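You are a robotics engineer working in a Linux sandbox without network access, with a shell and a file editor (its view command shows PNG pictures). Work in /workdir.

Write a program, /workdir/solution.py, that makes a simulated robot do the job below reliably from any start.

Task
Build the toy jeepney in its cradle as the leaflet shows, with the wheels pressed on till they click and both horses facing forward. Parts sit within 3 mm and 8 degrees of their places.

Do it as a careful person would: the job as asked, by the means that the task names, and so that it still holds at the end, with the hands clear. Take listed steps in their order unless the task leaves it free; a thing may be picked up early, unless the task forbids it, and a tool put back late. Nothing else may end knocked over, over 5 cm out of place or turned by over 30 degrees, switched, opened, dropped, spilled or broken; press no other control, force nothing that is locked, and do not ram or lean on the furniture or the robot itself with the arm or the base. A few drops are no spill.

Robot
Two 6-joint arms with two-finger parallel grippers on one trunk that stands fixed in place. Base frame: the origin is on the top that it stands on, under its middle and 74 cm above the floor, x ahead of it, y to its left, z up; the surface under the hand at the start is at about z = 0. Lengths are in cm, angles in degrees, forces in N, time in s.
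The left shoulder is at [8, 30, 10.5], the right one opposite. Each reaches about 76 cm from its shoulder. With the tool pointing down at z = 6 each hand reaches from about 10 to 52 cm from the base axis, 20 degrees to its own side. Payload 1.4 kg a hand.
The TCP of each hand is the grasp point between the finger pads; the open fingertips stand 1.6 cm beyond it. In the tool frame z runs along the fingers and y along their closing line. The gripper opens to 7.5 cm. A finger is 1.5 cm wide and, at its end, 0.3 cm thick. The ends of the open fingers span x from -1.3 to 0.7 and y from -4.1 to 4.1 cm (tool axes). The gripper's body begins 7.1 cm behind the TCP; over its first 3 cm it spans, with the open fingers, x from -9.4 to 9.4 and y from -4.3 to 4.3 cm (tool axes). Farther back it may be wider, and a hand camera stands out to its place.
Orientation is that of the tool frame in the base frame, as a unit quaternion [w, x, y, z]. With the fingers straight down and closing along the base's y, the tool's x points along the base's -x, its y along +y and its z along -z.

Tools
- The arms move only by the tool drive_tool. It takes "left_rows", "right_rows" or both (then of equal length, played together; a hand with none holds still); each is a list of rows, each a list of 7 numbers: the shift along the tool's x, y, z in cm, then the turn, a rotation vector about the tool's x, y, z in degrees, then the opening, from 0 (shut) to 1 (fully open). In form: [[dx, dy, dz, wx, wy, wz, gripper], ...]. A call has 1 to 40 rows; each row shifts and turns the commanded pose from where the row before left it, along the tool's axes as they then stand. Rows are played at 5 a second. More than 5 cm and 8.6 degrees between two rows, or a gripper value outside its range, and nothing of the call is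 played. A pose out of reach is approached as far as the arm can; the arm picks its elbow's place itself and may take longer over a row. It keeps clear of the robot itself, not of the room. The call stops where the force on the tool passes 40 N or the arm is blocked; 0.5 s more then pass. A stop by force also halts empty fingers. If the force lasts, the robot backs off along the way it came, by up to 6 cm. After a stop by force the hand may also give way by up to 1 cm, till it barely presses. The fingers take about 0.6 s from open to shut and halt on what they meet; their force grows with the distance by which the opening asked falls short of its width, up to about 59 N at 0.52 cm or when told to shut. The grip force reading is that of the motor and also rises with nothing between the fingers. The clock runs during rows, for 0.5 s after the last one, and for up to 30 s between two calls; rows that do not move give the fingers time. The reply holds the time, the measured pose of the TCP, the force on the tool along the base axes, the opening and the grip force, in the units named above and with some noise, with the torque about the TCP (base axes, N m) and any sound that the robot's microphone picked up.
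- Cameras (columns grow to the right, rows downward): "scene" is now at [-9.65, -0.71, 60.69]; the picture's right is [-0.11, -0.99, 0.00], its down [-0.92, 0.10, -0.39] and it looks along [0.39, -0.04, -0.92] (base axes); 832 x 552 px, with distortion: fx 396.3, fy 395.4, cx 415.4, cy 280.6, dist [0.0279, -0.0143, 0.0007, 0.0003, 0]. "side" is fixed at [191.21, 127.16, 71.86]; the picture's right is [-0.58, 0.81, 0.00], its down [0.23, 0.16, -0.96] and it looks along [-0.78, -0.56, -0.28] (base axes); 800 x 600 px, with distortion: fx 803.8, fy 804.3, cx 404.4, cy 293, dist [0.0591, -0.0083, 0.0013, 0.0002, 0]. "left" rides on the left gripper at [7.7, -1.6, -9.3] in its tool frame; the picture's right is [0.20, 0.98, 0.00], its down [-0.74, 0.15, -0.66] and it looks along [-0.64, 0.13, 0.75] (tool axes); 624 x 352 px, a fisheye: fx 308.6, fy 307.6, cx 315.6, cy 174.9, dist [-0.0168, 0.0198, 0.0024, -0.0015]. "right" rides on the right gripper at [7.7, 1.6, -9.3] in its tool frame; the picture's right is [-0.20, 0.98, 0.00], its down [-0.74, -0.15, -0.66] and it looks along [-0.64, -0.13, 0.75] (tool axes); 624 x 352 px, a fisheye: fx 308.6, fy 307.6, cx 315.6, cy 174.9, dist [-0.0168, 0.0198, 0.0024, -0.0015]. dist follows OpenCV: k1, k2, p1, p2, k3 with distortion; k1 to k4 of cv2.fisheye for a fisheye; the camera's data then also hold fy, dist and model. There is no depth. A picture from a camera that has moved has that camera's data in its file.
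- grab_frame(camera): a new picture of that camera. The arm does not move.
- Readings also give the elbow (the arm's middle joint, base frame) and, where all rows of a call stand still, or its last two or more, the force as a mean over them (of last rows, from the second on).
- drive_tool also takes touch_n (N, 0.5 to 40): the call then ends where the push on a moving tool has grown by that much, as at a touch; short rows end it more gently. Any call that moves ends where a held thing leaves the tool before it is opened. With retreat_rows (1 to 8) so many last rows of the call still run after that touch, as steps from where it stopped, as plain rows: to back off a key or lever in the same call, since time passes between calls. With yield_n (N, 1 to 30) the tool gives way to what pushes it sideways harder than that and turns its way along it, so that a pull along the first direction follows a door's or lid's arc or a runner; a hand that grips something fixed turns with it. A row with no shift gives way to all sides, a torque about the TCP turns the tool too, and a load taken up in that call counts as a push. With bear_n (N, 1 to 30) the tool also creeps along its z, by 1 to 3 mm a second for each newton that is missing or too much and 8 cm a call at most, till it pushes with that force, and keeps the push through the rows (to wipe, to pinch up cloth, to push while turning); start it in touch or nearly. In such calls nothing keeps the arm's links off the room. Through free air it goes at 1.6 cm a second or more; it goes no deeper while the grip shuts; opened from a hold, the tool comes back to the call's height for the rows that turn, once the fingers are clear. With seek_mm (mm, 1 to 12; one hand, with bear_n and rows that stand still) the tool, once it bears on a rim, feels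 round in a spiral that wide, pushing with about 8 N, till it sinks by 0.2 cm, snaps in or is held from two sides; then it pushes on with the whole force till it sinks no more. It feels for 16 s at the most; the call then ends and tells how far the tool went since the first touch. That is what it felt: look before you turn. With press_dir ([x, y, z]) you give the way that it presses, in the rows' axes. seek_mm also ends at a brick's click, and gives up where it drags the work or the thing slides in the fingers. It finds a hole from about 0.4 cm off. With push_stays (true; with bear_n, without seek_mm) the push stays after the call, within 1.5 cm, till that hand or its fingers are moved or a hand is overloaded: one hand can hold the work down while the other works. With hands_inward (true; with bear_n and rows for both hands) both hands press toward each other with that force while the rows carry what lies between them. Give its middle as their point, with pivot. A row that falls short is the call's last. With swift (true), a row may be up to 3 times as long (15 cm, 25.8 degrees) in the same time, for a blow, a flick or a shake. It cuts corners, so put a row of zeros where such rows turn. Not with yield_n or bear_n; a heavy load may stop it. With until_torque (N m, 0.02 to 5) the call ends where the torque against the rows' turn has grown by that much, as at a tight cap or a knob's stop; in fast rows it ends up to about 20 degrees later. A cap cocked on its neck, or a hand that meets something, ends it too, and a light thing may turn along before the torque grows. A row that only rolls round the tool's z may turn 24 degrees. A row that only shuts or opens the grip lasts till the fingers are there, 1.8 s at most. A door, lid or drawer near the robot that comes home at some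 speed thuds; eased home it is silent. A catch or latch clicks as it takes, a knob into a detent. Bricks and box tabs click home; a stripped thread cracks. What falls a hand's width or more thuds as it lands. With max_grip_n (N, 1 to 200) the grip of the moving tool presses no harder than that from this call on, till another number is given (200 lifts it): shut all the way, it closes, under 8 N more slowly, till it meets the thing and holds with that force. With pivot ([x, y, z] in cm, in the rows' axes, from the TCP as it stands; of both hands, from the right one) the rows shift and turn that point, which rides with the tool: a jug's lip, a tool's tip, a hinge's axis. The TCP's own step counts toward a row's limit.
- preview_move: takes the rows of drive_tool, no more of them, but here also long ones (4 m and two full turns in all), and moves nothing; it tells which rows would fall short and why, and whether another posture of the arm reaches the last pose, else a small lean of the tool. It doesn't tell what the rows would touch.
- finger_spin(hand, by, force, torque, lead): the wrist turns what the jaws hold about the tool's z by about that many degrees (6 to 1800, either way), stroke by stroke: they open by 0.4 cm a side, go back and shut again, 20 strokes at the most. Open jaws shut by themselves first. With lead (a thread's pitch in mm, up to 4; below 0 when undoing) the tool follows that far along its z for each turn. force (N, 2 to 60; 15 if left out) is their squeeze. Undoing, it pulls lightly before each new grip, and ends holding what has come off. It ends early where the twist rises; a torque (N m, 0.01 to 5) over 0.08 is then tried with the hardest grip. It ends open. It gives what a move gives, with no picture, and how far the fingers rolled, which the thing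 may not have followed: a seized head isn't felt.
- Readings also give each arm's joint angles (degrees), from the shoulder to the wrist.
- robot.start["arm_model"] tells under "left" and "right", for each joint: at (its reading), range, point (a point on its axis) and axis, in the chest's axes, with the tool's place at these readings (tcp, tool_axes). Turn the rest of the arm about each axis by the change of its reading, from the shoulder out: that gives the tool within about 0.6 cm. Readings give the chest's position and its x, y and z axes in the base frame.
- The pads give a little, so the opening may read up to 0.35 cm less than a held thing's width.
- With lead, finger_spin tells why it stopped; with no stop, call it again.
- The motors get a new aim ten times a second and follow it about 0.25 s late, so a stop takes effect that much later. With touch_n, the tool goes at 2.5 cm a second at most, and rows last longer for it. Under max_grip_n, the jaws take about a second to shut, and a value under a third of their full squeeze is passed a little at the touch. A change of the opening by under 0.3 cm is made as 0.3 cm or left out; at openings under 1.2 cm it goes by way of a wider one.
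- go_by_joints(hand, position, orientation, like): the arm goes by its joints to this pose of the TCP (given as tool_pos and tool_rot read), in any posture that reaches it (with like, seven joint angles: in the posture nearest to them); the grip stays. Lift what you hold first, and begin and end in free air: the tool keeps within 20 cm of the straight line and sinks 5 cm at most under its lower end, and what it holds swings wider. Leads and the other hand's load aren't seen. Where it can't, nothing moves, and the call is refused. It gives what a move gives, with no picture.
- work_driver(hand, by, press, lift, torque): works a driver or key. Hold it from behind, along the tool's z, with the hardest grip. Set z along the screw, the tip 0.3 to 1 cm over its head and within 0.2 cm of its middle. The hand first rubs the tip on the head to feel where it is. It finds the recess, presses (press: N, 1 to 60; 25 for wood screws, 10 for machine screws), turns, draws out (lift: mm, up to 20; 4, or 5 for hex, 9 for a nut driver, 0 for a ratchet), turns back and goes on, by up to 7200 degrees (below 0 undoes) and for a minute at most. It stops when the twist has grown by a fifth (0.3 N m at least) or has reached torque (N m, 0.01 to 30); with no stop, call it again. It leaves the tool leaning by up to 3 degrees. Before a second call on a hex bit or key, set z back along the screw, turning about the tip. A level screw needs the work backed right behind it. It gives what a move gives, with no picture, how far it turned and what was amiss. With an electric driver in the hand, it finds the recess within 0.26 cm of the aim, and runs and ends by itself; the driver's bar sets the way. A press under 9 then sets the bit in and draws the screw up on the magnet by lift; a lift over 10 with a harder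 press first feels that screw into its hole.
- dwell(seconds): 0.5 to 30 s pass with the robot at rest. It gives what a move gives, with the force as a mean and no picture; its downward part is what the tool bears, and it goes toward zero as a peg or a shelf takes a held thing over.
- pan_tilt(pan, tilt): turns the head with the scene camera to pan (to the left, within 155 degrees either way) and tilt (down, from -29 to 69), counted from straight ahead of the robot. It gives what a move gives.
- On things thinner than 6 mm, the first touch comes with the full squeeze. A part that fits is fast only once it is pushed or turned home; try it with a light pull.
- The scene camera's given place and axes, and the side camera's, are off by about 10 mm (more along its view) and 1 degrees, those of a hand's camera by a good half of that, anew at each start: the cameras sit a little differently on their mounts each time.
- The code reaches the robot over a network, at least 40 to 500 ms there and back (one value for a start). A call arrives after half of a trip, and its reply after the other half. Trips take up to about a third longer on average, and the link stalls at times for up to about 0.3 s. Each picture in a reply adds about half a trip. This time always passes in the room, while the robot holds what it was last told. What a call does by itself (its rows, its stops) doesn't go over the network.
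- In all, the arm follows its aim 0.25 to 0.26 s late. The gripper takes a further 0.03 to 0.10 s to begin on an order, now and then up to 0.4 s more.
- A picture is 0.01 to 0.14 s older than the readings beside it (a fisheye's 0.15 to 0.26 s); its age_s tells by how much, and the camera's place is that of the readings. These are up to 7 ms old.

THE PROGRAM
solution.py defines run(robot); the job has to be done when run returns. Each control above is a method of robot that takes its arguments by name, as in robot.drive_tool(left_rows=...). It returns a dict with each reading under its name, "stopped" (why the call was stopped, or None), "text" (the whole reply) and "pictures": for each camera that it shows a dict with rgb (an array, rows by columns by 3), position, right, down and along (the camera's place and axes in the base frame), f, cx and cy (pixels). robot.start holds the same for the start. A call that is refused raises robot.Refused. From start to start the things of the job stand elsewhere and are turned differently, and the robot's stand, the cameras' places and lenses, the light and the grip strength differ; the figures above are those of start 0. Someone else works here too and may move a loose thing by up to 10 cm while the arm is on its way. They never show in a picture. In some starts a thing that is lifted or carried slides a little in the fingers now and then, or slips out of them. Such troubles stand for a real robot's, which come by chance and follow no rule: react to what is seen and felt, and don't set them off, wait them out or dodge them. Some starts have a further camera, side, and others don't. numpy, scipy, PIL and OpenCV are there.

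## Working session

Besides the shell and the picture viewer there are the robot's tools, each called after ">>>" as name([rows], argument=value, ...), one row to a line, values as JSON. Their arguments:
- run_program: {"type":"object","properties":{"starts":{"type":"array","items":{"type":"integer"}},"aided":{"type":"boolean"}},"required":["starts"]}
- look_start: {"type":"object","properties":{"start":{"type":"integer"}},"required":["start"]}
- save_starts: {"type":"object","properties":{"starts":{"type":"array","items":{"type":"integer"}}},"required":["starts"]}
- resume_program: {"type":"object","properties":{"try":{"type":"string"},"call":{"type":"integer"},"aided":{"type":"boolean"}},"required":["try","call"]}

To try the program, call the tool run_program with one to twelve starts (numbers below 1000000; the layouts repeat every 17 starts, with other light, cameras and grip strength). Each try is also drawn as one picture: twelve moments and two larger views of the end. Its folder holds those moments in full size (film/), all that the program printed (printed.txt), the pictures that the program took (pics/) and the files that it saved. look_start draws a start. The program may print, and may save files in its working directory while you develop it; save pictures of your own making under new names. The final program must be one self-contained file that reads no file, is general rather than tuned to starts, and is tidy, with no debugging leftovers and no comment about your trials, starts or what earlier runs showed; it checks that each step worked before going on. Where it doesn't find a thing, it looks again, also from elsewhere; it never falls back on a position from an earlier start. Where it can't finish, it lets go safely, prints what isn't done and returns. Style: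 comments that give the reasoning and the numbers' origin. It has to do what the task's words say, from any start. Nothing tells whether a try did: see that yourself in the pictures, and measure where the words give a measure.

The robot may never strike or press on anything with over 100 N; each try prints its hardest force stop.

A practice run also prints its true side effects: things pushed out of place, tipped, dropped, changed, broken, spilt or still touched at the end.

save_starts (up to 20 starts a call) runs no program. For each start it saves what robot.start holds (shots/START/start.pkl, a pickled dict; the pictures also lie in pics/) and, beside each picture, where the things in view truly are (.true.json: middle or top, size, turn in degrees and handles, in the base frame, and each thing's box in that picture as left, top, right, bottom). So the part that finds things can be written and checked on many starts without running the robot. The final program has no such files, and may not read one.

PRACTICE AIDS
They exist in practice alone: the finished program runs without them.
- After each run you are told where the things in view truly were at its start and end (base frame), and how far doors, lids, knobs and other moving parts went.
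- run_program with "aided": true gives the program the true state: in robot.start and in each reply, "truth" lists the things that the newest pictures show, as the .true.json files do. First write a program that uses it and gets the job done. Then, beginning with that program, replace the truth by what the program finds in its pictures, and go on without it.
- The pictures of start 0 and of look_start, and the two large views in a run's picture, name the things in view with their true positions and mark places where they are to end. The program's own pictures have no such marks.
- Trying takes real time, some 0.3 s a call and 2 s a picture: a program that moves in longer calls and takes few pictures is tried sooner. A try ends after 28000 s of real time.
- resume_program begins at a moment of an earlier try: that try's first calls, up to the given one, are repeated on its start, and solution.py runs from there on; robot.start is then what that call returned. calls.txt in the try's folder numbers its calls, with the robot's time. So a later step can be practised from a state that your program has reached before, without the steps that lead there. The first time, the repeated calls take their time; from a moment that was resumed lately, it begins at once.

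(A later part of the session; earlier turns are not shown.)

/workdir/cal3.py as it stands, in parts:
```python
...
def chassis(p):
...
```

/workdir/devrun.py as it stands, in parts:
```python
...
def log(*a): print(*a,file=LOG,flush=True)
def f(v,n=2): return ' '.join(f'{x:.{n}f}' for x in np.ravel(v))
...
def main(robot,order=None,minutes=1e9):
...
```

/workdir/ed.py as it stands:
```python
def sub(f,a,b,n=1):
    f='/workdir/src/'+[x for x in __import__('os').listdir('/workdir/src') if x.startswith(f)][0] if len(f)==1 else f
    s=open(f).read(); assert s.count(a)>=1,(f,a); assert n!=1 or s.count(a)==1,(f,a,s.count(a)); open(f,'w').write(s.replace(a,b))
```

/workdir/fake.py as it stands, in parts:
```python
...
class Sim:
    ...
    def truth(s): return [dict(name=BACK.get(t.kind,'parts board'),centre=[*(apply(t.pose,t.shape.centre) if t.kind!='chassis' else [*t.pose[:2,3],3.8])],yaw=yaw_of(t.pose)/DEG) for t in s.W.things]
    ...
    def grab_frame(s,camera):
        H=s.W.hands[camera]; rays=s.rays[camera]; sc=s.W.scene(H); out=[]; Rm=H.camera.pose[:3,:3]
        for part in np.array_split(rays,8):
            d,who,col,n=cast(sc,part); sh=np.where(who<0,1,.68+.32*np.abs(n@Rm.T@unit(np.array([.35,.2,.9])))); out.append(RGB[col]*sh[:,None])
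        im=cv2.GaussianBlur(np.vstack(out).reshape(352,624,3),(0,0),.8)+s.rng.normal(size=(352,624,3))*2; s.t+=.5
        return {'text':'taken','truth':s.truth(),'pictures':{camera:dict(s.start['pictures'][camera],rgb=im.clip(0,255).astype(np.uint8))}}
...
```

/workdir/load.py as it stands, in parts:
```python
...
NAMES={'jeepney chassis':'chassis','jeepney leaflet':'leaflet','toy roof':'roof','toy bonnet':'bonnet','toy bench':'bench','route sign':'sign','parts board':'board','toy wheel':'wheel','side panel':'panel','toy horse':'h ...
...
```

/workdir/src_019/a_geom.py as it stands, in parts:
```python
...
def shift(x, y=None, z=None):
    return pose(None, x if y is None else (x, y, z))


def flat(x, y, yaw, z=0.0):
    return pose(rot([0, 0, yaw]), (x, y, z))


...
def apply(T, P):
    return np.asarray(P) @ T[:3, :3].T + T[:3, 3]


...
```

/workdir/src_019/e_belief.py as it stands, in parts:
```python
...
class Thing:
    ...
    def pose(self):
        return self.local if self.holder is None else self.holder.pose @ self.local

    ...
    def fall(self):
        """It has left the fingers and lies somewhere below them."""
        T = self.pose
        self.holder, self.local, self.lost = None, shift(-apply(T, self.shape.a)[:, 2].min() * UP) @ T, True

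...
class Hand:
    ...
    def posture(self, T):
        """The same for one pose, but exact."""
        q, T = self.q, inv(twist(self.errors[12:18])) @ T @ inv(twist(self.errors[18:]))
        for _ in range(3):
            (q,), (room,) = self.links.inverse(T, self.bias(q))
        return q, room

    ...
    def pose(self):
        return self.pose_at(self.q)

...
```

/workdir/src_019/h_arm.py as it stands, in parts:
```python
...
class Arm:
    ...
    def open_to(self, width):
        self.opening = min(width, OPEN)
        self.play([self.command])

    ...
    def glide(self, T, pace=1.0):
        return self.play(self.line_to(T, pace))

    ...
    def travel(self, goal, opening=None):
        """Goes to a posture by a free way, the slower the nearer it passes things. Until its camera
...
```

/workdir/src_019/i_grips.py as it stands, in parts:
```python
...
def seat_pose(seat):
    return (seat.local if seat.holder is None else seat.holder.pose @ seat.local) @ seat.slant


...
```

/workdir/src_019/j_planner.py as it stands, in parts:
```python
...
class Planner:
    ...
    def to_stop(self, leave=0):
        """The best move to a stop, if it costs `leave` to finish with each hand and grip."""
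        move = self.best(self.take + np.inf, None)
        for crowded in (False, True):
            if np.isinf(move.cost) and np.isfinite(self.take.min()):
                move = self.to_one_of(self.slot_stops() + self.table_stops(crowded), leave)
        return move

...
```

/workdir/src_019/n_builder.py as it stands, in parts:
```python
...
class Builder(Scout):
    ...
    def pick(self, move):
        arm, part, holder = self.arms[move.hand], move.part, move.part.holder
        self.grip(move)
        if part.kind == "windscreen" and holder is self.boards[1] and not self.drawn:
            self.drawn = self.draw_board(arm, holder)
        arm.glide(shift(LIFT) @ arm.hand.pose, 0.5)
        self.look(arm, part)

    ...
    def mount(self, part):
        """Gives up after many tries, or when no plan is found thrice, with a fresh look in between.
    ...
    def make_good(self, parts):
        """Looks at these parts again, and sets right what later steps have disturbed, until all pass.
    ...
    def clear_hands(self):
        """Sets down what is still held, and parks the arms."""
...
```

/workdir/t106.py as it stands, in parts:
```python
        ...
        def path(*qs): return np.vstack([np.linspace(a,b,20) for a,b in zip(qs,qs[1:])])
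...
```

```bash
cd /workdir && cat src/h_arm.py && cat src/k_scout.py
```

```text
# ----------------------------------------------------------------------------------------------
# Driving an arm.
# ----------------------------------------------------------------------------------------------
STAND_OFF = 4.5     # cm along the fingers from which a grip is begun, and to which the hand leaves


class Setback(Exception):
    """A step did not work out; the caller looks again and makes a new plan."""


class Impasse(Setback):
    """There is no plan to be made."""


class Misfit(Setback):
    """A part does not go into its seat."""


class Defeat(Exception):
    """A step has been tried often enough; the work ends."""


def between_poses(A, B, cm, degrees):
    """Poses from A (left out) to B in a straight line, in steps no greater than these."""
    step = untwist(inv(A) @ B)
    count = int(max(np.linalg.norm(step[:3]) / cm, np.linalg.norm(step[3:]) / (degrees * DEG))) + 1
    return [A @ twist(step * (k + 1) / count) for k in range(count)]


class Arm:
    """Rows move the commanded pose, which is not read back: it is reckoned here."""
    GIVE = np.array([0.2, 0.2, 0.2, 3.0, 3.0, 3.0]) * DEG / 100     # how the joints yield, per N cm

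    def __init__(self, robot, world, hand):
        self.robot, self.world, self.hand, self.name = robot, world, hand, hand.name
        self.clicks = 0
        self.read(robot.start)
        self.command, self.in_the_open, self.opening, self.held_width = self.reading, self.reading, OPEN, 0

    def read(self, reply):
        self.reply, self.reading = reply, quaternion_pose(reply, self.name)
        self.q, self.width = self.hand.links.inverse(self.reading)[0][0], reply[self.name + "_width"]
        self.clicks += "heard: snap" in reply["text"]
        self.to_present()

    def to_present(self):
        self.hand.stand_at(self.q, self.width)

    @property
    def load(self):
        return next((thing for thing in self.world.things if thing.known and thing.holder is self.hand), None)

    @property
    def force(self):
        return np.array(self.reply[self.name + "_ft_force"])

    @property
    def lead(self):
        """The step from the reading to the command; it makes up for the joints' sag and friction."""
        return untwist(inv(self.reading) @ self.command)

    def in_free_air(self):
        """Here the lead is small. If it seems great, a stop has put the reckoning off."""
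        if np.linalg.norm(self.lead / spread(1.5, 3)) > 1:
            self.command = self.reading

    def play(self, poses):
        """One row for each pose (of the readings), and a row at rest. True if it was cut short."""
        path = [self.command]
        for T in [*poses, None]:
            path += between_poses(path[-1], path[-1] if T is None else T, 4.95, 8.5)
        steps = [untwist(inv(A) @ B) for A, B in zip(path, path[1:])]
        rows = [[*map(float, np.r_[step[:3], step[3:] / DEG]), float(self.opening / OPEN)] for step in steps]
        for k in range(0, len(rows), 40):
            try:
                self.read(self.robot.drive_tool(**{self.name + "_rows": rows[k:k + 40]}))
            except self.robot.Refused as refusal:
                raise Setback(f"a move was refused ({refusal})") from refusal
            stopped = self.reply["stopped"] or "out of reach" in self.reply["text"]
            self.command = self.reading if stopped else path[min(k + 40, len(rows))]
            trace("play", self, rows[k:k + 40], {})
            if self.load and self.width < self.held_width / 2:
                self.load.fall()
                raise Setback("a part slipped out of the fingers")
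            if stopped:
                return True
        return False

    def open_to(self, width):
        self.opening = min(width, OPEN)
        self.play([self.command])

    def command_for(self, T, lead):
        q, room = self.hand.posture(T)
        if room < -2 * DEG:
            raise Setback("out of reach")
        return self.hand.links.forward(q)[0][0] @ twist(lead)

    def line_to(self, T, pace, start=None):
        """Commands that lead straight to a true pose at `pace` cm a row, keeping the present lead."""
        return between_poses(self.command if start is None else start, self.command_for(T, self.lead), pace, 4 * pace)

    def glide(self, T, pace=1.0):
        return self.play(self.line_to(T, pace))

    def stood_off(self, T):
        """The pose drawn back along the fingers, as far as the joints allow."""
        poses = [T @ shift(0, 0, -share * STAND_OFF) for share in (1, 0.75, 0.5)]
        return next((X for X in poses if self.hand.posture(X)[1] > 0.5 * DEG), poses[-1])

    def let_go(self, width):
        """Opens and draws back. A row that only opens lasts till the fingers are open."""
        self.opening = min(width, OPEN)
        self.play([self.command, *self.line_to(self.stood_off(self.hand.pose), 0.8)])

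    def miss(self, T):
        """How far (cm) the fingers are from a true pose; a turn counts at 5 cm of lever."""
        step = untwist(inv(self.hand.pose) @ T)
        return np.linalg.norm(step[:3]) + 5 * np.linalg.norm(step[3:])

    def settle(self, T, within=0.08):
        """Friction leaves the arm a few millimetres short; a second or third go makes that up. If it
        stays much shorter, it has met something, and goes back to where its last travel ended."""
        for _ in range(3):
            before = self.miss(T)
            if before > within and (self.glide(T) or self.miss(T) > max(0.8, 0.6 * before)):
                self.play(between_poses(self.command, self.in_the_open, 1, 4))
                raise Setback("something is in the way")

    def leading(self, command, force, step=np.zeros(6)):
        """The command, changed so that the pads push harder by `force` (N, base axes) and the tool
        makes a small `step`. The wrist yields by some 10 degrees under 25 N: it has to lead by that."""
        links, force = self.hand.links, self.reading[:3, :3].T @ force
        by_joint = links.jacobian(self.q)
        lead = np.linalg.solve(by_joint, step) + self.GIVE * (by_joint.T @ np.r_[force, np.cross(PAD, force)])
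        return links.forward(links.inverse(command)[0][0] + lead)[0][0]

    def lean(self, newtons, way, unloaded):
        """Pushes with this force along `way`, and brings the tool back to the line and the attitude
        of the reading `unloaded`. One call gets most of the way there."""
        gone = (apply(self.reading, PAD) - apply(unloaded, PAD)) @ way
        more = (newtons + way @ self.force) * way
        goal = self.leading(self.command, more, untwist(inv(self.reading) @ shift(gone * way) @ unloaded))
        return self.play(between_poses(self.command, goal, 0.7, 2.5))

    def relax(self):
        """Takes the command's lead back, so that the tool no longer pushes."""
        self.play(between_poses(self.command, self.reading, 1.6, 5))

    def travel(self, goal, opening=None):
        """Goes to a posture by a free way, the slower the nearer it passes things. Until its camera
        has seen the work, an arm may be 1.5 cm off; so the way is to be wider than that if it can."""
        space = Space(self.world, self.hand, max(self.width, opening or 0))
        found = space.route(self.q, goal, 2.5) or space.route(self.q, goal, 1.2) or space.route(self.q, goal, 0.4)
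        if found is None:
            raise Setback("no free way")
        q, clear = found
        T = self.hand.links.forward(q)[0]
        lengths = np.linalg.norm(np.diff(T[:, :3, 3], axis=0), axis=1)
        angles = Rotation.from_matrix(T[:-1, :3, :3].transpose(0, 2, 1) @ T[1:, :3, :3]).magnitude()
        swings = np.abs(np.diff(q, axis=0)).max(1)      # a nearly straight elbow turns fast for a short way
        pace = np.clip(0.3 + 0.2 * np.minimum(clear[:-1], clear[1:]), 0.3, 1)
        rows = np.r_[0, np.cumsum(np.max([lengths / 4.6, angles / (7.8 * DEG), swings / (9 * DEG)], axis=0) / pace + 1e-6)]
        count = int(rows[-1]) + 1
        marks = rows[-1] / count * np.r_[1:count, count - 0.35, count]      # it eases out, so as to be still for a picture
        self.opening = self.opening if opening is None else min(opening, OPEN)
        if self.play(self.hand.links.forward(np.stack([np.interp(marks, rows, joint) for joint in q.T], 1))[0]):
            raise Setback("the arm was stopped")
        self.in_free_air()
        self.in_the_open = self.command

    def shoot(self):
        self.in_free_air()
        reply = self.robot.grab_frame(camera=self.name)
        self.clicks += "heard: snap" in reply["text"]
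        return Shot(self.hand, self.q, self.width, View(reply["pictures"][self.name], self.hand.tints))


# ----------------------------------------------------------------------------------------------
# Looking for things.
# ----------------------------------------------------------------------------------------------
FOLDED = np.array([-20, 88, 79, 0]) * DEG       # shoulder to swing, with the hand high and near its foot
IN_SLOT = spread((0.08, 0.08, 0.02), (1, 1, 2))


class Scout:
    """The arms, all the things, and the ways of finding out where these are."""

    def __init__(self, robot):
        self.world = World(robot.start)
        self.arms = {hand: Arm(robot, self.world, hand) for hand in self.world.hands.values()}
        self.left, self.right = self.arms.values()
        self.chassis = self.world.add("chassis")
        self.boards = {side: self.world.add(name + " board") for side, name in ((1, "left"), (-1, "right"))}
        self.leaflet = self.world.add("leaflet")
        self.missing = {self.leaflet}       # not worth another search until they are needed
        self.loose = [self.world.add(kind) for kind in ("roof", "bonnet", "bench", "bench", "sign")]
        self.roof, self.bonnet, *self.benches, self.sign = self.loose
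        # The sign's slot in the right board is empty.
        self.stock = {side: [] for side in SIDES}
        for side, board in self.boards.items():
            for kind, T, _ in board_slots(side)[:5 if side > 0 else 4]:
                self.stock[side].append(self.world.add(kind))
                self.stock[side][-1].put(board, T, IN_SLOT)

    def survey(self):
        """The left camera sweeps the table from high up, and all things are sought in its pictures.
        The fingers show in them too, open and nearly shut, which tells how the camera sits."""
        world, shots = self.world, []
        for arm in (self.right, self.left):
            with contextlib.suppress(Setback):
                arm.open_to(1.2)        # nothing is known yet, and open fingers sweep wider
                arm.travel(np.r_[arm.q[0], FOLDED, arm.q[5]])
        for slew in (78, 56, 34, 12, -10, -32, -54, -72):
            with contextlib.suppress(Setback):
                self.left.travel(np.array([slew, -18, 84, 80, 10, 95]) * DEG, OPEN if slew > 20 else 1.2)
            shots.append(self.left.shoot())
        for k in (2, 3, 1, 4):
            world.track(shots[k], self.left.hand)
        things = (self.chassis, *self.boards.values(), self.leaflet, *self.loose)
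        sure = {thing: self.find_in(shots, thing) > 0.5 for thing in things}
        sure[self.sign] &= any(world.read_sign(shot, self.sign) for shot in shots if self.sign.known)
        self.to_present()
        for arm in self.arms.values():
            arm.hand.parking = self.parking(arm)
        for thing in things:
            if not sure[thing] and thing not in self.missing:
                with contextlib.suppress(Setback):
                    self.search(thing, () if thing.known else shots)
        if self.chassis.known and not self.leaflet.known:
            with contextlib.suppress(Setback):
                self.find_in([self.view(apply(self.chassis.pose, (15, 0, 10)))], self.leaflet)

    def to_present(self):
        """To read an earlier picture, a hand is imagined where it was then; this undoes that."""
        for arm in self.arms.values():
            arm.to_present()

    def parking(self, arm):
        """A folded posture, to which the arm can swing freely, that points away from all the work.
        If there is room, the upper arm stands upright, lest its elbow be in the other arm's way."""
        q = np.array([np.r_[slew, FOLDED, 0] for slew in np.arange(-135, 136, 15) * DEG])
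        work = np.array([thing.pose[:3, 3] for thing in self.world.things if thing.known] +
                        [other.links.foot for other in self.arms if other is not arm.hand])
        away = cKDTree(work).query(arm.hand.links.forward(q)[0][:, :3, 3] * (1, 1, 0))[0]
        space = Space(self.world, arm.hand, OPEN)
        clear, now = space.clearance(q), np.abs(q[:, 0] - arm.q[0]).argmin()
        tightest = np.array([clear[min(k, now):max(k, now) + 1].min() for k in range(len(q))])
        folded = q[np.argmax(np.minimum(away, 35) + 10 * tightest - np.abs(q[:, 0]))]
        upright = folded + np.array([0, 22, -14, 0, 0, 0]) * DEG
        return upright if space.clearance(upright)[0] > 3.5 else folded

    def use(self, hand):
        """Gives the arm of that hand, with the other one out of its way."""
        for other in self.arms.values():
            if other.hand is not hand and np.abs(other.q - other.hand.parking).max() > 0.1:
                other.travel(other.hand.parking)
        return self.arms[hand]

    def find_in(self, shots, thing, near=None):
        """Seeks a thing afresh in these pictures, anywhere or near a place. Gives the score."""
        side = next((side for side, board in self.boards.items() if board is thing), 0)

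        def where(place):
            if self.chassis.known:      # the boards flank it, and the leaflet stands behind it
                x, y, _ = apply(inv(self.chassis.pose), [*place, 0])
                if side * y < 0 or (thing is self.leaflet and np.hypot(x - 30, y) > 25):
                    return False
            return near is None or np.linalg.norm(place - near[:2]) < 16
        # A board is sought together with its wheels and panel, which tell its ends apart.
        carried = [solid for part in self.world.things if part.holder is thing and part.kind in ("wheel", "panel")
                   for solid in moved(part.shape.solids, part.local)]
        # The bonnet is too squat to be knocked over: it tumbles only by a fall.
        turns = TUMBLED.get(thing.kind, ()) if thing.handled or thing is not self.bonnet else ()
        rests = [resting(thing.kind, turn) for turn in [(0, 0, 0), *turns]]
        score = self.world.find(thing, shots, rests, Shape(thing.shape.solids + carried), where)
        if score and thing is self.leaflet and self.chassis.known and (inv(self.chassis.pose) @ thing.pose)[0, 0] < 0.9:
            thing.local, score = None, 0        # it has to face the jeepney
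        if score and thing in self.loose and self.may_lean(thing):
            thing.loosen(spread((0.3, 0.3, 0.5), (8, 8, 2)))
        if score:
            self.world.track_in(shots, thing)
        self.to_present()
        return score

    def may_lean(self, thing):
        """A thing that seems to touch another may lie on it."""
        skin = apply(thing.pose, thing.shape.skin)
        return gaps(skin, np.zeros(len(skin)), self.world.bodies([thing])).min() < 0.5

    def vantage(self, place, without=(), eyes=(), facing=None):
        """An arm and a posture with a clear view of the place, from elsewhere than these `eyes`,
        and if possible of a face with the normal `facing`."""
        options, bodies = [], self.world.bodies(without)
        aim = np.array([0, -np.sin(12 * DEG), np.cos(12 * DEG)])      # the fingers fill the lower half
        for hand, arm in self.arms.items():
            slew = np.arctan2(*(place - hand.links.foot)[1::-1])
            q = np.array([(slew, 0, np.pi / 2, (90 - lean) * DEG, 0, roll * DEG)
                          for lean in (-25, -5, 15, 35, 55) for roll in (-100, -60, -25, 0, 25, 60, 100)])
            cameras = np.tile(hand.links.forward(q)[0] @ hand.camera.local, (4, 1, 1))
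            distance, sight = np.repeat([20, 25, 32, 42], len(q)), cameras[:, :3, :3] @ aim
            cameras[:, :3, 3] = place - distance[:, None] * sight
            q, room = hand.postures(cameras @ inv(hand.camera.local))
            clear = Space(self.world, hand, OPEN, other_parked=True).clearance(q)
            hidden = cast([(shape, shift(-place) @ T) for shape, T in bodies], -sight)[0] < distance
            cost = distance / 8 + 5 * (1 + sight[:, 2]) + 0.4 * np.abs(q - arm.q).sum(1) + 20 * hidden
            cost += sum(6 * ramp(sight @ unit(place - eye), 0.8, 1) for eye in eyes)
            cost += 2 * (arm is self.right) + 10 * (arm.load is not None)
            cost += 0 if facing is None else 10 * ramp(np.abs(sight @ facing), 0.65, 0.3)
            options += [(cost[k], len(options) + k, arm, q[k]) for k in np.flatnonzero((room > 0.05) & (clear > 2.5))]
        if not options:
            raise Setback("no view of the place")
        return min(options, key=lambda option: option[0])[2:]

    def view(self, place, without=(), eyes=(), facing=None):
        arm, q = self.vantage(place, without, eyes, facing)
        self.use(arm.hand).travel(q, None if arm.load else OPEN)
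        return arm.shoot()

    def study(self, shot, *things):
        """Follows the things and what holds them; tells for each whether it is where it should be.
        The fingers and the jeepney so far serve as landmarks, the clearest first, as a scrap of an edge
        may be taken for its neighbour. Loose things close by are checked too: they may have been moved."""
        world, found = self.world, {}
        if shot.width > 0.3:        # shut fingers hide each other's edges
            world.track(shot, shot.hand)
        asked = [link for thing in things for link in thing.chain if link.known]
        distance = {thing: np.linalg.norm(thing.pose[:3, 3] - shot.hand.camera.pose[:3, 3])
                    for thing in world.things if thing.known and thing not in asked}
        marks = [thing for thing in distance if self.chassis in thing.chain[:-1] and thing.kind != "horse" and distance[thing] < 28]
        for thing in sorted(marks + [self.chassis] * self.chassis.known, key=lambda thing: -world.clearness(shot, thing)):
            found[thing] = world.follow(shot, thing) if thing is self.chassis else world.track(shot, thing)
        for thing in asked:
            if thing not in found:
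                found[thing] = world.follow(shot, thing)
        for thing in things[:1]:
            if thing in (self.bonnet, self.roof) and thing in found and self.faces_the_other_way(shot, thing):
                found[thing] = world.track(shot, thing)
        for thing in distance:
            if thing.holder is None and thing not in (self.leaflet, self.chassis) and distance[thing] < 35:
                thing.lost = world.follow(shot, thing) is False and distance[thing] < 28
        trace("look", self, shot, things, found)
        return found

    def faces_the_other_way(self, shot, thing):
        """From afar, the two ends of the bonnet or the roof look alike. A close picture tells them
        apart, by 0.08 or more of the score; the belief is then set right."""
        if isinstance(thing.holder, Hand) or thing.tumbled or any(other.holder is thing for other in self.world.things):
            return False
        believed = self.world.match(shot, thing)
        thing.turn(HALF_TURN)
        turned = self.world.match(shot, thing, thing.noise(NUDGED[0]))
        if turned.score > max(0.45, believed.score + 0.06) and turned.amount > believed.amount + 50:
            thing.loosen(NUDGED[0])
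            return True
        thing.turn(HALF_TURN)
        return False

    def look(self, arm, *things):
        return self.study(arm.shoot(), *things)

    def shown(self, shot, places):
        """Which of the places a picture shows, from near enough to find a small part there."""
        shot.hand.stand_at(shot.q, shot.width)
        seen, scene = apply(inv(shot.hand.camera.pose), places), self.world.scene(shot.hand)
        self.arms[shot.hand].to_present()
        distance = np.linalg.norm(seen, axis=1)
        return shot.view.shows(shot.view.project(seen), 25) & (distance < 55) & (cast(scene, unit(seen))[0] > distance - 2)

    def keep_above(self, thing):
        """A lost thing may be anywhere within 10 cm. The arms rise above all that room; it is given."""
        top = 7.5 if thing in self.boards.values() else 4.5
        fence = [(Shape([rod((0, 0), thing.shape.radius + 10, 2, 0, top, ANY)]), shift(thing.pose[:3, 3] * (1, 1, 0)))]
        for hand, arm in self.arms.items():
            space = Space(self.world, hand, OPEN)
            q = np.array([arm.q, *space.exits(arm.q)])
            centres, radii = arm_balls(hand, q, OPEN)
            free = np.array([gaps(balls, radii, fence).min() > 1 for balls in centres])
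            if not free[0] and (free & (space.clearance(q) > 1)).any():
                arm.travel(q[np.argmax(free & (space.clearance(q) > 1))])
        return fence

    def search(self, thing, shots=()):
        """Seeks a thing that is lost, or not sure; `shots` have been searched for it in vain."""
        thing.lost = True
        with self.world.fence(self.keep_above(thing) if thing.placed else []):
            if not any(self.spotted(shot, thing) for shot in self.sweep(thing, shots)):
                self.missing.add(thing)

    def sweep(self, thing, shots):
        """Pictures of where the thing was, from two sides, then of what none has shown, nearest first."""
        grid = np.array([(x, y, 1.5) for x in range(-25, 71, 6) for y in range(-45, 96, 6)])
        places = grid[self.world.on_table(grid, -12)]
        start = apply(thing.pose, thing.shape.centre) if thing.placed else places.mean(0)
        # What has fallen lies on top of what is there, but not on the robot or the leaflet.
        start[2] = max(start[2], min(heights(self.world.bodies(), start[None])[0], 12))
        places[:, 2] += heights(self.world.bodies(), places)
        places = places[heights(self.world.fixtures + [(t.shape, t.pose) for t in [self.leaflet] if t.known], places) < 1]
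        places = places[np.argsort(np.linalg.norm(places - start, axis=1))]
        unseen, eyes = np.ones(len(places), bool), []
        for shot in shots:
            unseen &= ~self.shown(shot, places)
        for k in range(16):
            place = start if k < 2 and thing.placed else places[unseen.argmax()]
            unseen &= np.linalg.norm(places - place, axis=1) > 1
            try:
                shot = self.view(place + RANDOM.normal(0, (2, 2, 0)), eyes=eyes[-1:])    # no two searches alike
            except Setback:
                continue
            eyes.append(shot.hand.camera.pose[:3, 3])
            unseen &= ~self.shown(shot, places)
            unseen |= not unseen.any()
            yield shot

    def spotted(self, shot, thing):
        """Whether the picture shows a lost thing: in its slot after all, or else somewhere else."""
        self.study(shot, *thing.chain[-2:-1])
        if thing.holder is not None:
            thing.lost = False
            if thing.known and self.world.follow(shot, thing):
                return True
        if thing.kind == "horse":
            return self.find_horse(shot, thing)
        return bool(self.find_in([shot], thing)) and self.confirm(thing, shot)

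    def find_horse(self, shot, horse):
        """One picture can't tell how a horse lies. So the likeliest patch is looked at from four
        sides, at last broadside, as long as it goes on looking like one."""
        horse.lost, shots, eyes = True, [], []
        patches = sorted(self.world.blobs(shot, horse), key=lambda patch: -patch[0])[:5]
        fits = [self.world.fit_horse([shot], np.r_[place, horse.shape.centre[2]]) for _, place in patches]
        score, T = max(fits, key=lambda fit: fit[0], default=(0, None))
        while score > GOOD_SCORE and len(shots) < 4:
            self.to_present()
            middle = apply(T, horse.shape.centre)
            shots.append(self.view(middle, (), eyes, T[:3, 1] if len(shots) > 1 else None))
            self.study(shots[-1])
            eyes.append(shots[-1].hand.camera.pose[:3, 3])
            score, T = self.world.fit_horse(shots, middle)
        if score > GOOD_SCORE:
            horse.put(None, T, spread((0.2, 0.2, 0.03), (1, 1, 4)))
            self.world.track_in(shots, horse)
        self.to_present()
        return horse.known

    def confirm(self, thing, shot):
        """A find counts if it was seen well and whole, or else if a look from elsewhere bears it out.
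        A sign has to be read: other yellow things look like it, and it may be upside down."""
        middle, eyes, is_sign = apply(thing.pose, thing.shape.centre), [shot.hand.camera.pose[:3, 3]], thing is self.sign
        corners = apply(inv(shot.hand.camera.pose) @ thing.pose, thing.shape.skin)
        whole = shot.view.shows(shot.view.project(corners), 10).all() and np.linalg.norm(middle - eyes[0]) < 30
        well_seen = whole and self.world.match(shot, thing).score > 0.62
        if well_seen and not self.may_lean(thing) and (not is_sign or self.world.read_sign(shot, thing)):
            return True
        second = self.view(middle, [thing], eyes, thing.pose[:3, 0] if is_sign else None)
        enough = 0.45 if thing in self.boards.values() else 0.7     # a board's edges are faint
        as_expected = self.study(second, thing)[thing] and self.world.match(second, thing).score > enough
        if as_expected or self.find_in([second], thing, middle):
            well_seen &= bool(self.world.track(shot, thing))
            if is_sign and not any(self.world.read_sign(picture, thing) for picture in (second, shot)):
                thing.lost = not (well_seen and thing.pose[2, 2] > 0.8)
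        self.to_present()
        return thing.known
```

```bash
cd /workdir && cat >> devrun.py <<'EOF'
def verdict(tag):
    """true poses in the chassis frame"""
    R.grab_frame(camera='scene'); ch=[t for t in R.truth if 'chassis' in t['name']]
    if not ch: return log('VERDICT',tag,'no chassis')
    C=flat(*ch[0]['centre'][:2],ch[0]['yaw']*DEG)
    log('VERDICT',tag,'; '.join(f"{NAMES.get(t['name'],t['name'])} {f(apply(inv(C),t['centre']),1)} y{(t['yaw']-ch[0]['yaw']+180)%360-180:.0f}" for t in R.truth if NAMES.get(t['name']) in FACES))
def drop_horse(B,how):
    horse=B.stock[1][3] if how%2 else B.stock[-1][3]; B.built.discard(horse)
    move=Planner(B.world,horse).to_stop(); arm=B.use(move.hand); B.pick(move)
    if how%3:
        q,room=arm.hand.posture(shift((3+2*(how%3))*UP)@seat_pose(move.seat)@inv(horse.local)); arm.travel(q)
    else: arm.glide(shift(1.5*UP+2.5*B.chassis.pose[:3,1]*(1 if how%2 else -1))@arm.hand.pose)
    horse.fall(); arm.open_to(3); log('DROPPED'); verdict('dropped')
    B.mount(horse); B.make_good(list(B.seats)[6:]); B.clear_hands(); verdict('again')
EOF
cat > sol_019.py <<'EOF'
import sys,os; sys.path.insert(0,'/workdir')
os.environ['OMP_NUM_THREADS']=os.environ['OPENBLAS_NUM_THREADS']='1'
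import devrun,load
from devrun import *
cv2.setNumThreads(1)
def run(robot):
    keep=[]; devrun.AT[14]=keep.append
    main(robot,None,112); R=devrun.R
    try:
        R.limit=R.t0+60*114; verdict('end')
        if keep and time.time()-R.t0<60*80:
            R.limit=min(R.t0+60*105,time.time()+60*30); drop_horse(keep[0],int(os.getcwd().split('start')[-1]))
    except TimeUp: print('time up in drop test')
    except Exception: log(traceback.format_exc()); print('drop test:',traceback.format_exc()[-300:])
EOF
cp sol_019.py solution.py; grep -n "def fall" -A14 src/e_belief.py; grep -n "def to_stop" -A22 src/j_planner.py; sed -n 1,200p fake.py | head -120
```

```text
118:    def fall(self):
119-        """It has left the fingers and lies somewhere below them."""
120-        T = self.pose
121-        self.holder, self.local, self.lost = None, shift(-apply(T, self.shape.a)[:, 2].min() * UP) @ T, True
122-
123-    def loosen(self, sigma):
124-        self.belief.cov[self.slot, self.slot] += self.noise(sigma)
125-
126-
127-class Hand:
128-    """Where the fingers truly are, given the joint readings. The errors are those of the joints'
129-    zeros, their sag under gravity, the arm's foot, and a rest that changes with the posture."""
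130-    DRIFT = spread(0.08, 0.2)
131-    MASSES = np.array([1.3, 1.0, 0.7, 0.8]) * 0.098     # upper arm, forearm, wrist, hand; N m per cm
132-
96:    def to_stop(self, leave=0):
97-        """The best move to a stop, if it costs `leave` to finish with each hand and grip."""
98-        move = self.best(self.take + np.inf, None)
99-        for crowded in (False, True):
100-            if np.isinf(move.cost) and np.isfinite(self.take.min()):
101-                move = self.to_one_of(self.slot_stops() + self.table_stops(crowded), leave)
102-        return move
103-
104-    def to_one_of(self, stops, leave):
105-        """Stops on the table are first rated as if it were bare, and in full only once they seem best."""
106-        if not stops:
107-            return self.best(self.take + np.inf, None)
108-        stops, extra = [stop for stop, _ in stops], STOP_COST + np.array([cost for _, cost in stops], float)
109-        for move in self.failed:
110-            extra += [2 * (np.linalg.norm((seat_pose(stop) - seat_pose(move.seat))[:3, 3]) < 2) for stop in stops]
111-        bare = [Space(self.world, hand, OPEN, self.world.things, other_parked=True) for hand in self.hands]
112-
113-        def rate(stop, spaces):
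114-            return [self.costs(space, seat_pose(stop)) for space in spaces]
115-        exact = np.array([stop.holder is not None for stop in stops])
116-        work = np.array([rate(stop, self.spaces if full else bare) for stop, full in zip(stops, exact)], np.float32)
117-        unseen = np.array([[self.poor_view(stop)] for stop in stops], np.float32)
118-        while True:
# rendering fake robot, for logic bugs only
from devrun import *
import devrun
RGB={TABLE:(182,200,184),BLACK:(30,30,32),CHROME:(170,172,176),WOOD:(200,160,105),RED:(190,40,40),YELLOW:(225,190,50),BLUE:(45,75,170),GREEN:(40,130,70),ANY:(120,120,120),FINGER:(40,40,42),PAPER:(225,215,195),LIGHT:(200,200,200),CREAM:(225,190,50),DECAL:(215,110,45),GLINT:(170,172,176),BARE:(182,200,184)}
RGB=np.array([RGB[k] for k in range(16)],float)
BACK={v:k for k,v in NAMES.items()}
FORCE=os.environ.get('FORCE','').split()
class Sim:
    class Refused(Exception): pass
    def __init__(s,k,seed=0,slip=0,move=0):
        s.start=pickle.load(open(f'/workdir/shots/{k}/start.pkl','rb')); s.W=W=true_world(k); s.rng=g=np.random.default_rng(seed+100*k); s.slip,s.move=slip,move
        s.cmd={h:quaternion_pose(s.start,h) for h in W.hands}; s.read=dict(s.cmd); s.t=0; s.events=[]; s.F={h:np.zeros(3) for h in W.hands}; s.snapped=set(); s.heard=''
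        for h,H in W.hands.items():
            H.errors[:18]=g.normal(size=18)*np.sqrt(np.diag(W.belief.cov)[H.slot][:18])*.7; H.q=H.links.inverse(s.cmd[h])[0][0]; H.width=7.5
            H.camera.local=H.camera.local@twist(g.normal(size=6)*spread(.3,.4))
        x,y=np.meshgrid(np.arange(624.),np.arange(352.)); s.px=np.stack([x,y],-1).reshape(-1,2); s.rays={h:H.lens.rays(s.px) for h,H in W.hands.items()}
        by=lambda k:[t for t in W.things if t.kind==k]; C=by('chassis')[0]; s.C=C; s.seats=[]
        for sd in SIDES:
            s.seats+=[('wheel',C,flat(x,sd*5.05,(1-sd)*np.pi/2,3),np.array([0,sd,0])) for x in AXLES_X]+[('bench',C,shift(5.7,sd*1.95,DECK),UP),('panel',C,shift(4.2,sd*3.54,DECK),UP),('horse',by('bonnet')[0],shift(-1.79,sd*1.6,3.31),UP)]
            b=by('left board' if sd>0 else 'right board')[0]; s.seats+=[(k,b,T,UP) for k,T,_ in board_slots(sd)]+[('horse',b,T@flat(0,0,np.pi/2*(k!='panel')),UP) for k,T,_ in board_slots(sd) if k in('windscreen','sign','panel')]
        s.seats+=[('windscreen',C,shift(-4.41,0,DECK),UP),('bonnet',C,shift(-8.76,0,DECK),UP),('roof',C,shift(3.3,0,10.41),UP),('sign',by('roof')[0],shift(-7.08,0,1.16),UP)]
    def ev(s,*a): m=' '.join(map(str,a)); s.events.append(f'{s.t:.0f}:'+m); log('   SIM',m)
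    def held(s,H): return next((t for t in s.W.things if t.holder is H),None)
    def near_seat(s,p,P):
        for k,h,L,way in s.seats:
            if k!=p.kind: continue
            S=h.pose@L; w=h.pose[:3,:3]@way; d=(P-S)[:3,3]; gap=d@w; lat=np.linalg.norm(d-gap*w)
            if k=='panel' and lat<1: lat=abs(d@S[:3,1]); gap-=7.4*abs(P[2,0])*(abs(P[2,0])<.2)
            if lat<.8 and -1.5<gap<(1.05 if way[2]==0 else .8): return h,L,w,gap,lat
    def drop(s,p,why):
        P=p.pose; m=apply(P,p.shape.centre); p.holder=None; g=s.rng
        for r in range(200):
            RS=[(0,0,0)]+TUMBLED.get(p.kind,[]); turn=RS[g.integers(len(RS)) if why!='forced' else int(FORCE[1])]; T=flat(*(m[:2]+g.normal(size=2)*(1+r/10)),g.uniform(0,7))@resting(p.kind,turn); sk=apply(T,p.shape.skin)
            if gaps(sk,np.zeros(len(sk)),s.W.bodies([p])).min()>.2: break
        p.local=T; s.ev(why,p.kind,turn)
    def row(s,h,r):
        H=s.W.hands[h]; s.cmd[h]=T=s.cmd[h]@twist(np.r_[r[:3],np.array(r[3:6])*DEG]); p=s.held(H); s.F[h]=np.zeros(3)
        if np.abs(r[:6]).max()>1e-4: s.lag=twist(s.rng.normal(size=6)*spread(.03,.1))
        T=T@s.lag; (q,),(room,)=H.links.inverse(T)
        if room<-.1 and s.t>getattr(s,'lim',-9)+8: s.lim=s.t; s.ev('LIMIT',f'{room:.2f}')
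        if p:
            if getattr(p,'touch',None):
                T0,w,axle,fl=p.touch; push=-(apply(T,PAD)-apply(T0,PAD))@w
                if push>0:
                    s.F[h]=w*push*(4 if axle else 25)
                    if axle and fl==.1 and push*4>14 and p not in s.snapped: s.snapped.add(p); s.heard='heard: snap'; T0=shift(-.1*w)@T0; p.touch=(T0,w,axle,0)
                    T=T0; (q,),_=H.links.inverse(T)
                else: p.touch=None
            ns=None if getattr(p,'touch',None) else s.near_seat(p,H.pose_at(q)@p.local)
            if ns:
                hh,L,w,gap,lat=ns; axle=abs(w[2])<.5; floor=(1.0 if axle else .75) if lat>(.25 if axle else .2) and not getattr(p,'inside',0) else (.1 if axle and p not in s.snapped else 0)
                p.inside=floor<.5
                if gap<floor:
                    push=(floor-gap); T=shift(push*w)@T; s.F[h]=w*push*(4 if axle else 25); (q,),_=H.links.inverse(T); p.touch=(T,w,axle,floor)
            elif not getattr(p,'touch',None): p.inside=0
        elif H.width<.3:
            tips=np.array([(x,y,1.6) for x in(-.68,.54) for y in(-.29,.29)]); X=H.pose_at(q)
            for t in s.W.things:
                if t.kind in FACES and t.holder is None:
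                    tp=apply(X,tips); tp=tp[tp[:,2].argmin()]; d=t.shape.cast(apply(inv(t.pose),tp+10*UP),-t.pose[2:3,:3])[0][0]
                    if getattr(t,'under',None) is not None and tp[2]<t.under[2]: t.local=shift((tp-t.under)*(1,1,0))@t.local; t.under[:2]=tp[:2]
                    elif d<10: t.under=tp+(10-d)*UP
                    else: t.under=None
                    if t.under is not None: T=shift((t.under[2]-tp[2])*UP)@T; (q,),_=H.links.inverse(T)
        H.q=q; s.read[h]=T; want=r[6]*7.5
        if p and getattr(p,'board',None):
            b,L=p.board; X=p.pose@inv(L)
            if p.pose[2,3]>1.2: p.board=None
            elif np.linalg.norm((X-b.local)[:2,3])>.3: b.local=flat(*X[:2,3],yaw_of(X))
        if p:
            if want>H.width+.1:
                P=p.pose; ns=s.near_seat(p,P)
                if ns and (ns[4]<.3 or p in s.snapped):
                    hh,L=ns[:2]; E=inv(hh.pose@L)@P; p.holder=hh; p.local=L if p.kind=='wheel' and E[1,1]>0 else L@flat(0,0,np.pi*(E[0,0]<0 if p.kind!='wheel' else 1))
                elif apply(P,p.shape.a)[:,2].min()<.4:
                    k=np.abs(P[2,:3]).argmax(); n=P[:3,k]*np.sign(P[2,k]); Rm=rot(np.cross(n,UP))@P[:3,:3]; p.holder=None; p.local=pose(Rm,(*P[:2,3],-(p.shape.a@Rm[2]).min()))
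                else: s.drop(p,'LET FALL')
                H.width=want
            elif FORCE and p.kind==FORCE[0] and p.pose[2,3]>5 and not getattr(s,'forced',0): s.forced=1; s.drop(p,'forced'); H.width=0
            elif s.slip and s.rng.random()<s.slip and not getattr(p,'inside',0): s.drop(p,'slip'); H.width=0
        else:
            if want<H.width-.3:
                X=H.pose
                for t in s.W.things:
                    if t.kind in FACES and t.holder not in s.W.hands.values():
                        L=inv(t.pose)@X; d=[min(t.shape.cast(apply(L,PAD+o+(0,sd*H.width/2,0)),-sd*L[None,:3,1])[0][0] for o in np.array([(0,0,0),(.4,0,.4),(-.4,0,.4),(0,0,-.8),(-1,0,-.8)])) for sd in SIDES]
                        if max(d)<H.width and H.width-sum(d)>want:
                            want=H.width-sum(d); Lc=shift(0,(d[1]-d[0])/2,0)@inv(L)
                            if t.kind!='wheel':
                                k=np.abs(Lc[1,:3]).argmax(); n=Lc[:3,k]*np.sign(Lc[1,k]); a=np.cross(n,[0,1,0]); a=unit(a)*np.arcsin(np.linalg.norm(a)); Lc=shift(PAD)@pose(rot(a))@shift(-PAD)@Lc; want=min((f[1] for f in FACES[t.kind]+EDGES.get(t.kind,[])),key=lambda w:abs(w-want))
                            t.board=(t.holder,t.local) if t.kind=='windscreen' and t.holder is not None and t.holder.kind.endswith('board') else None
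                            t.holder=H; t.local=Lc; t.inside=1; t.touch=None; break
            H.width=want
        p=s.held(H); c,rad=arm_balls(H,q[None],H.width); near=[t for t in s.W.things if t is not p]
        if np.abs(r[:6]).max()>1e-3:
            if p: c=np.concatenate([c,apply(p.pose,p.shape.skin)[None]],1); rad=np.r_[rad,np.full(len(p.shape.skin),-.25)]
            for t in near:
                g=gaps(c[0],rad,[(t.shape,t.pose)]).min()
                if g<-.2 and s.t>getattr(t,'hit',-9)+8: t.hit=s.t; s.ev('HIT',t.kind,f'{g:.1f}')
        if s.move and s.rng.random()<s.move:
            c=[t for t in s.W.things if t.holder is None and t.kind in FACES and np.linalg.norm(t.pose[:3,3]-H.pose[:3,3])>20]
            if c:
                t=c[s.rng.integers(len(c))]; T=shift(*s.rng.uniform(-7,7,2),0)@t.local@flat(0,0,s.rng.normal()*.3*(t.local[2,2]>.9)); sk=apply(T,t.shape.skin)
                if gaps(sk,np.zeros(len(sk)),s.W.bodies([t])).min()>1 and np.linalg.norm(T[:3,3]-H.links.foot)<55: t.local=T; s.ev('moved',t.kind)
    lag=np.eye(4)
    def truth(s): return [dict(name=BACK.get(t.kind,'parts board'),centre=[*(apply(t.pose,t.shape.centre) if t.kind!='chassis' else [*t.pose[:2,3],3.8])],yaw=yaw_of(t.pose)/DEG) for t in s.W.things]
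    def drive_tool(s,**a):
        s.heard=''; s.stop=None
        for h in s.cmd:
            for r in a.get(h+'_rows',[]):
                assert np.linalg.norm(r[:3])<=5 and np.linalg.norm(r[3:6])<=8.6; p=s.held(s.W.hands[h]); s.row(h,r); s.t+=.2
                if p and p.holder is None and s.W.hands[h].width==0: s.stop='left the tool'; s.cmd[h]=s.read[h]; break
        s.t+=.7; o={'stopped':s.stop,'clock':s.t,'text':s.heard}
        for h,T in s.read.items(): o.update({h+'_tool_pos':T[:3,3],h+'_tool_rot':np.roll(Rotation.from_matrix(T[:3,:3]).as_quat(),1),h+'_width':round(s.W.hands[h].width,2),h+'_ft_force':s.F[h]})
        return o
    def grab_frame(s,camera):
        H=s.W.hands[camera]; rays=s.rays[camera]; sc=s.W.scene(H); out=[]; Rm=H.camera.pose[:3,:3]
        for part in np.array_split(rays,8):
            d,who,col,n=cast(sc,part); sh=np.where(who<0,1,.68+.32*np.abs(n@Rm.T@unit(np.array([.35,.2,.9])))); out.append(RGB[col]*sh[:,None])
        im=cv2.GaussianBlur(np.vstack(out).reshape(352,624,3),(0,0),.8)+s.rng.normal(size=(352,624,3))*2; s.t+=.5
```

```bash
cd /workdir && export OMP_NUM_THREADS=1 OPENBLAS_NUM_THREADS=1 && sed -n 120,150p fake.py | cut -c1-260; (timeout 400 python fake.py 1 "steps=[6,7,8,9,10,11,12,13,lambda B:drop_horse(B,3),lambda B:drop_horse(B,4)]" 2>&1 | tail -n 12 | cut -c1-400); grep -n "VERDICT\|DROPPED\|Traceback" /tmp/fk/1/log.txt | cut -c1-200
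```

```text
        im=cv2.GaussianBlur(np.vstack(out).reshape(352,624,3),(0,0),.8)+s.rng.normal(size=(352,624,3))*2; s.t+=.5
        return {'text':'taken','truth':s.truth(),'pictures':{camera:dict(s.start['pictures'][camera],rgb=im.clip(0,255).astype(np.uint8))}}
    def report(s):
        bad=[k for k,h,L,w in s.seats if not h.kind.endswith('board') and not any(t.holder is h and t.kind==k and np.abs(t.local-L)[:3,3].max()<.1 and (k in LOOK_ALIKE_TURNED and k!='panel' and k!='windscreen' or np.abs(t.local-L).max()<.1) for t in s.W.things
        return 'OK' if not bad else 'MISSING '+','.join(bad)
if __name__=='__main__':
    o=dict(a.split('=') for a in sys.argv[1:] if '=' in a)
    for k in [int(a) for a in sys.argv[1:] if '=' not in a]:
        d=f'/tmp/fk/{k}'; os.system(f'rm -rf {d}; mkdir -p {d}'); os.chdir(d); S=Sim(k%17,k//17,float(o.get('slip',0)),float(o.get('move',0))); t0=time.time()
        try: main(S,eval(o.get('steps','None')))
        except Exception: traceback.print_exc()
        import resource
        print(k,S.report(),f'{time.time()-t0:.0f}s robot {S.t:.0f}s rss {resource.getrusage(0).ru_maxrss//1024}MB',' | '.join(S.events)[:600],flush=True)
                                                  ~~~~~~~^^^^^^^^^^^
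  File "/workdir/devrun.py", line 101, in verdict
    R.grab_frame(camera='scene'); ch=[t for t in R.truth if 'chassis' in t['name']]
    ~~~~~~~~~~~~^^^^^^^^^^^^^^^^
  File "/workdir/devrun.py", line 13, in call
    r=getattr(s.r,k)(**a); s.n+=1; s.note(r); pickle.dump((k,a,r),s.f); s.f.flush(); return r
  File "/workdir/fake.py", line 117, in grab_frame
    H=s.W.hands[camera]; rays=s.rays[camera]; sc=s.W.scene(H); out=[]; Rm=H.camera.pose[:3,:3]
      ~~~~~~~~~^^^^^^^^
KeyError: 'scene'

1 MISSING wheel,wheel,bench,wheel,wheel,bench,horse 101s robot 306s rss 336MB 305:LET FALL horse (0, 128, 0)
318:DROPPED
319:Traceback (most recent call last):
325:    horse.fall(); arm.open_to(3); log('DROPPED'); verdict('dropped')
```

```bash
cd /workdir && export OMP_NUM_THREADS=1 OPENBLAS_NUM_THREADS=1 && python - <<'EOF'
from ed import sub
sub('fake.py',"    def grab_frame(s,camera):\n","    def grab_frame(s,camera):\n        if camera=='scene': s.t+=.5; return {'text':'taken','truth':s.truth()}\n")
EOF
(timeout 500 python fake.py 1 "steps=[7,12,13,lambda B:drop_horse(B,3)]" 2>&1 | tail -n 6 | cut -c1-400); grep -n "VERDICT\|DROPPED\|Traceback\|horse [1-4] " /tmp/fk/1/log.txt | cut -c1-200 | head -30
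```

```text
    ~~~~~~~^^^^^^^
  File "/workdir/src/n_builder.py", line 376, in mount
    raise Defeat(reason)
load.Defeat: there is no way to bring the horse to its place

1 MISSING wheel,wheel,bench,panel,wheel,wheel,bench,panel,horse,windscreen,roof,sign 141s robot 229s rss 335MB 152:LET FALL horse (0, 0, 0)
168:DROPPED
169:VERDICT dropped wheel -16.1 9.3 3.0 y5; wheel -7.6 10.0 3.0 y5; panel -12.3 17.6 3.9 y5; horse -10.8 5.7 1.8 y152; windscreen 1.8 11.8 3.9 y5; wheel -11.2 -15.8 3.0 y177; wheel -2.7 -16.3 3.0 y177
177: 115  172.8   1.0m   horse 1 6.1 0.6 1.8 0.25 7.6 1.1 1.8 up 0.00 0.00 1.00 y 140
178: 115  172.8   1.0m   horse 1 -3.0 -8.5 1.8 0.00 
186: 122  192.1   1.1m   horse 1 20.5 41.2 1.8 0.45 21.0 41.3 1.8 up 0.00 0.00 1.00 y 80
189: 124  197.9   1.1m   horse 1 21.0 41.3 1.8 0.77 20.3 40.9 1.2 up -0.79 0.00 -0.62 y 70
192: 126  200.7   1.2m   horse 2 20.3 40.9 1.2 0.61 19.9 41.0 1.1 up -0.54 0.00 -0.84 y -120
195: 128  203.5   1.2m   horse 3 19.9 41.0 1.1 0.64 19.9 41.0 1.1 up -0.54 0.00 -0.84 y -110
198: 130  206.3   1.3m   horse 4 19.9 41.0 1.1 0.61 20.1 40.9 1.1 up -0.54 0.00 -0.84 y -110
202: 132  208.3   1.5m   horse 1 5.6 -4.7 1.8 0.33 4.6 -3.4 1.8 up 0.00 0.00 1.00 y -20
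203: 132  208.3   1.5m   horse 1 20.0 41.3 1.8 0.56 20.1 40.8 1.2 up -0.79 0.00 -0.62 y 40
204: 132  208.3   1.5m   horse 1 4.2 8.5 1.8 0.17 4.2 10.1 1.2 up -0.79 0.00 -0.62 y -90
207: 134  210.3   1.6m   horse 1 20.1 40.8 1.2 0.58 20.1 40.7 1.2 up -0.79 0.00 -0.62 y 50
210: 136  213.1   1.6m   horse 2 20.1 40.7 1.2 0.60 19.8 41.0 1.1 up -0.54 0.00 -0.84 y -120
213: 138  214.9   1.7m   horse 3 19.8 41.0 1.1 0.63 19.8 41.0 1.1 up -0.54 0.00 -0.84 y -120
216: 140  217.7   1.7m   horse 4 19.8 41.0 1.1 0.60 19.8 41.0 1.1 up -0.54 0.00 -0.84 y -120
220: 142  219.7   1.9m   horse 1 -0.6 -18.9 1.8 0.40 -0.7 -19.0 1.8 up 0.00 0.00 1.00 y -10
221: 142  219.7   2.0m   horse 1 19.8 41.4 1.8 0.61 20.0 40.8 1.2 up -0.79 0.00 -0.62 y 50
224: 144  221.5   2.0m   horse 1 20.0 40.8 1.2 0.59 20.0 40.8 1.2 up -0.79 0.00 -0.62 y 50
227: 146  224.3   2.0m   horse 2 20.0 40.8 1.2 0.60 19.6 41.0 1.1 up -0.54 0.00 -0.84 y -120
230: 148  226.1   2.1m   horse 3 19.6 41.0 1.1 0.63 19.7 41.1 1.1 up -0.54 0.00 -0.84 y -110
233: 150  228.9   2.2m   horse 4 19.7 41.1 1.1 0.60 19.6 41.1 1.1 up -0.54 0.00 -0.84 y -110
235:Traceback (most recent call last):
```

```bash
cd /workdir && rm -f STOP && cp sol_019.py solution.py && df -h /workdir | tail -1 && du -sh runs
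```

```text
/dev/vda        252G   11G   71G  13% /
7.2G	runs
```

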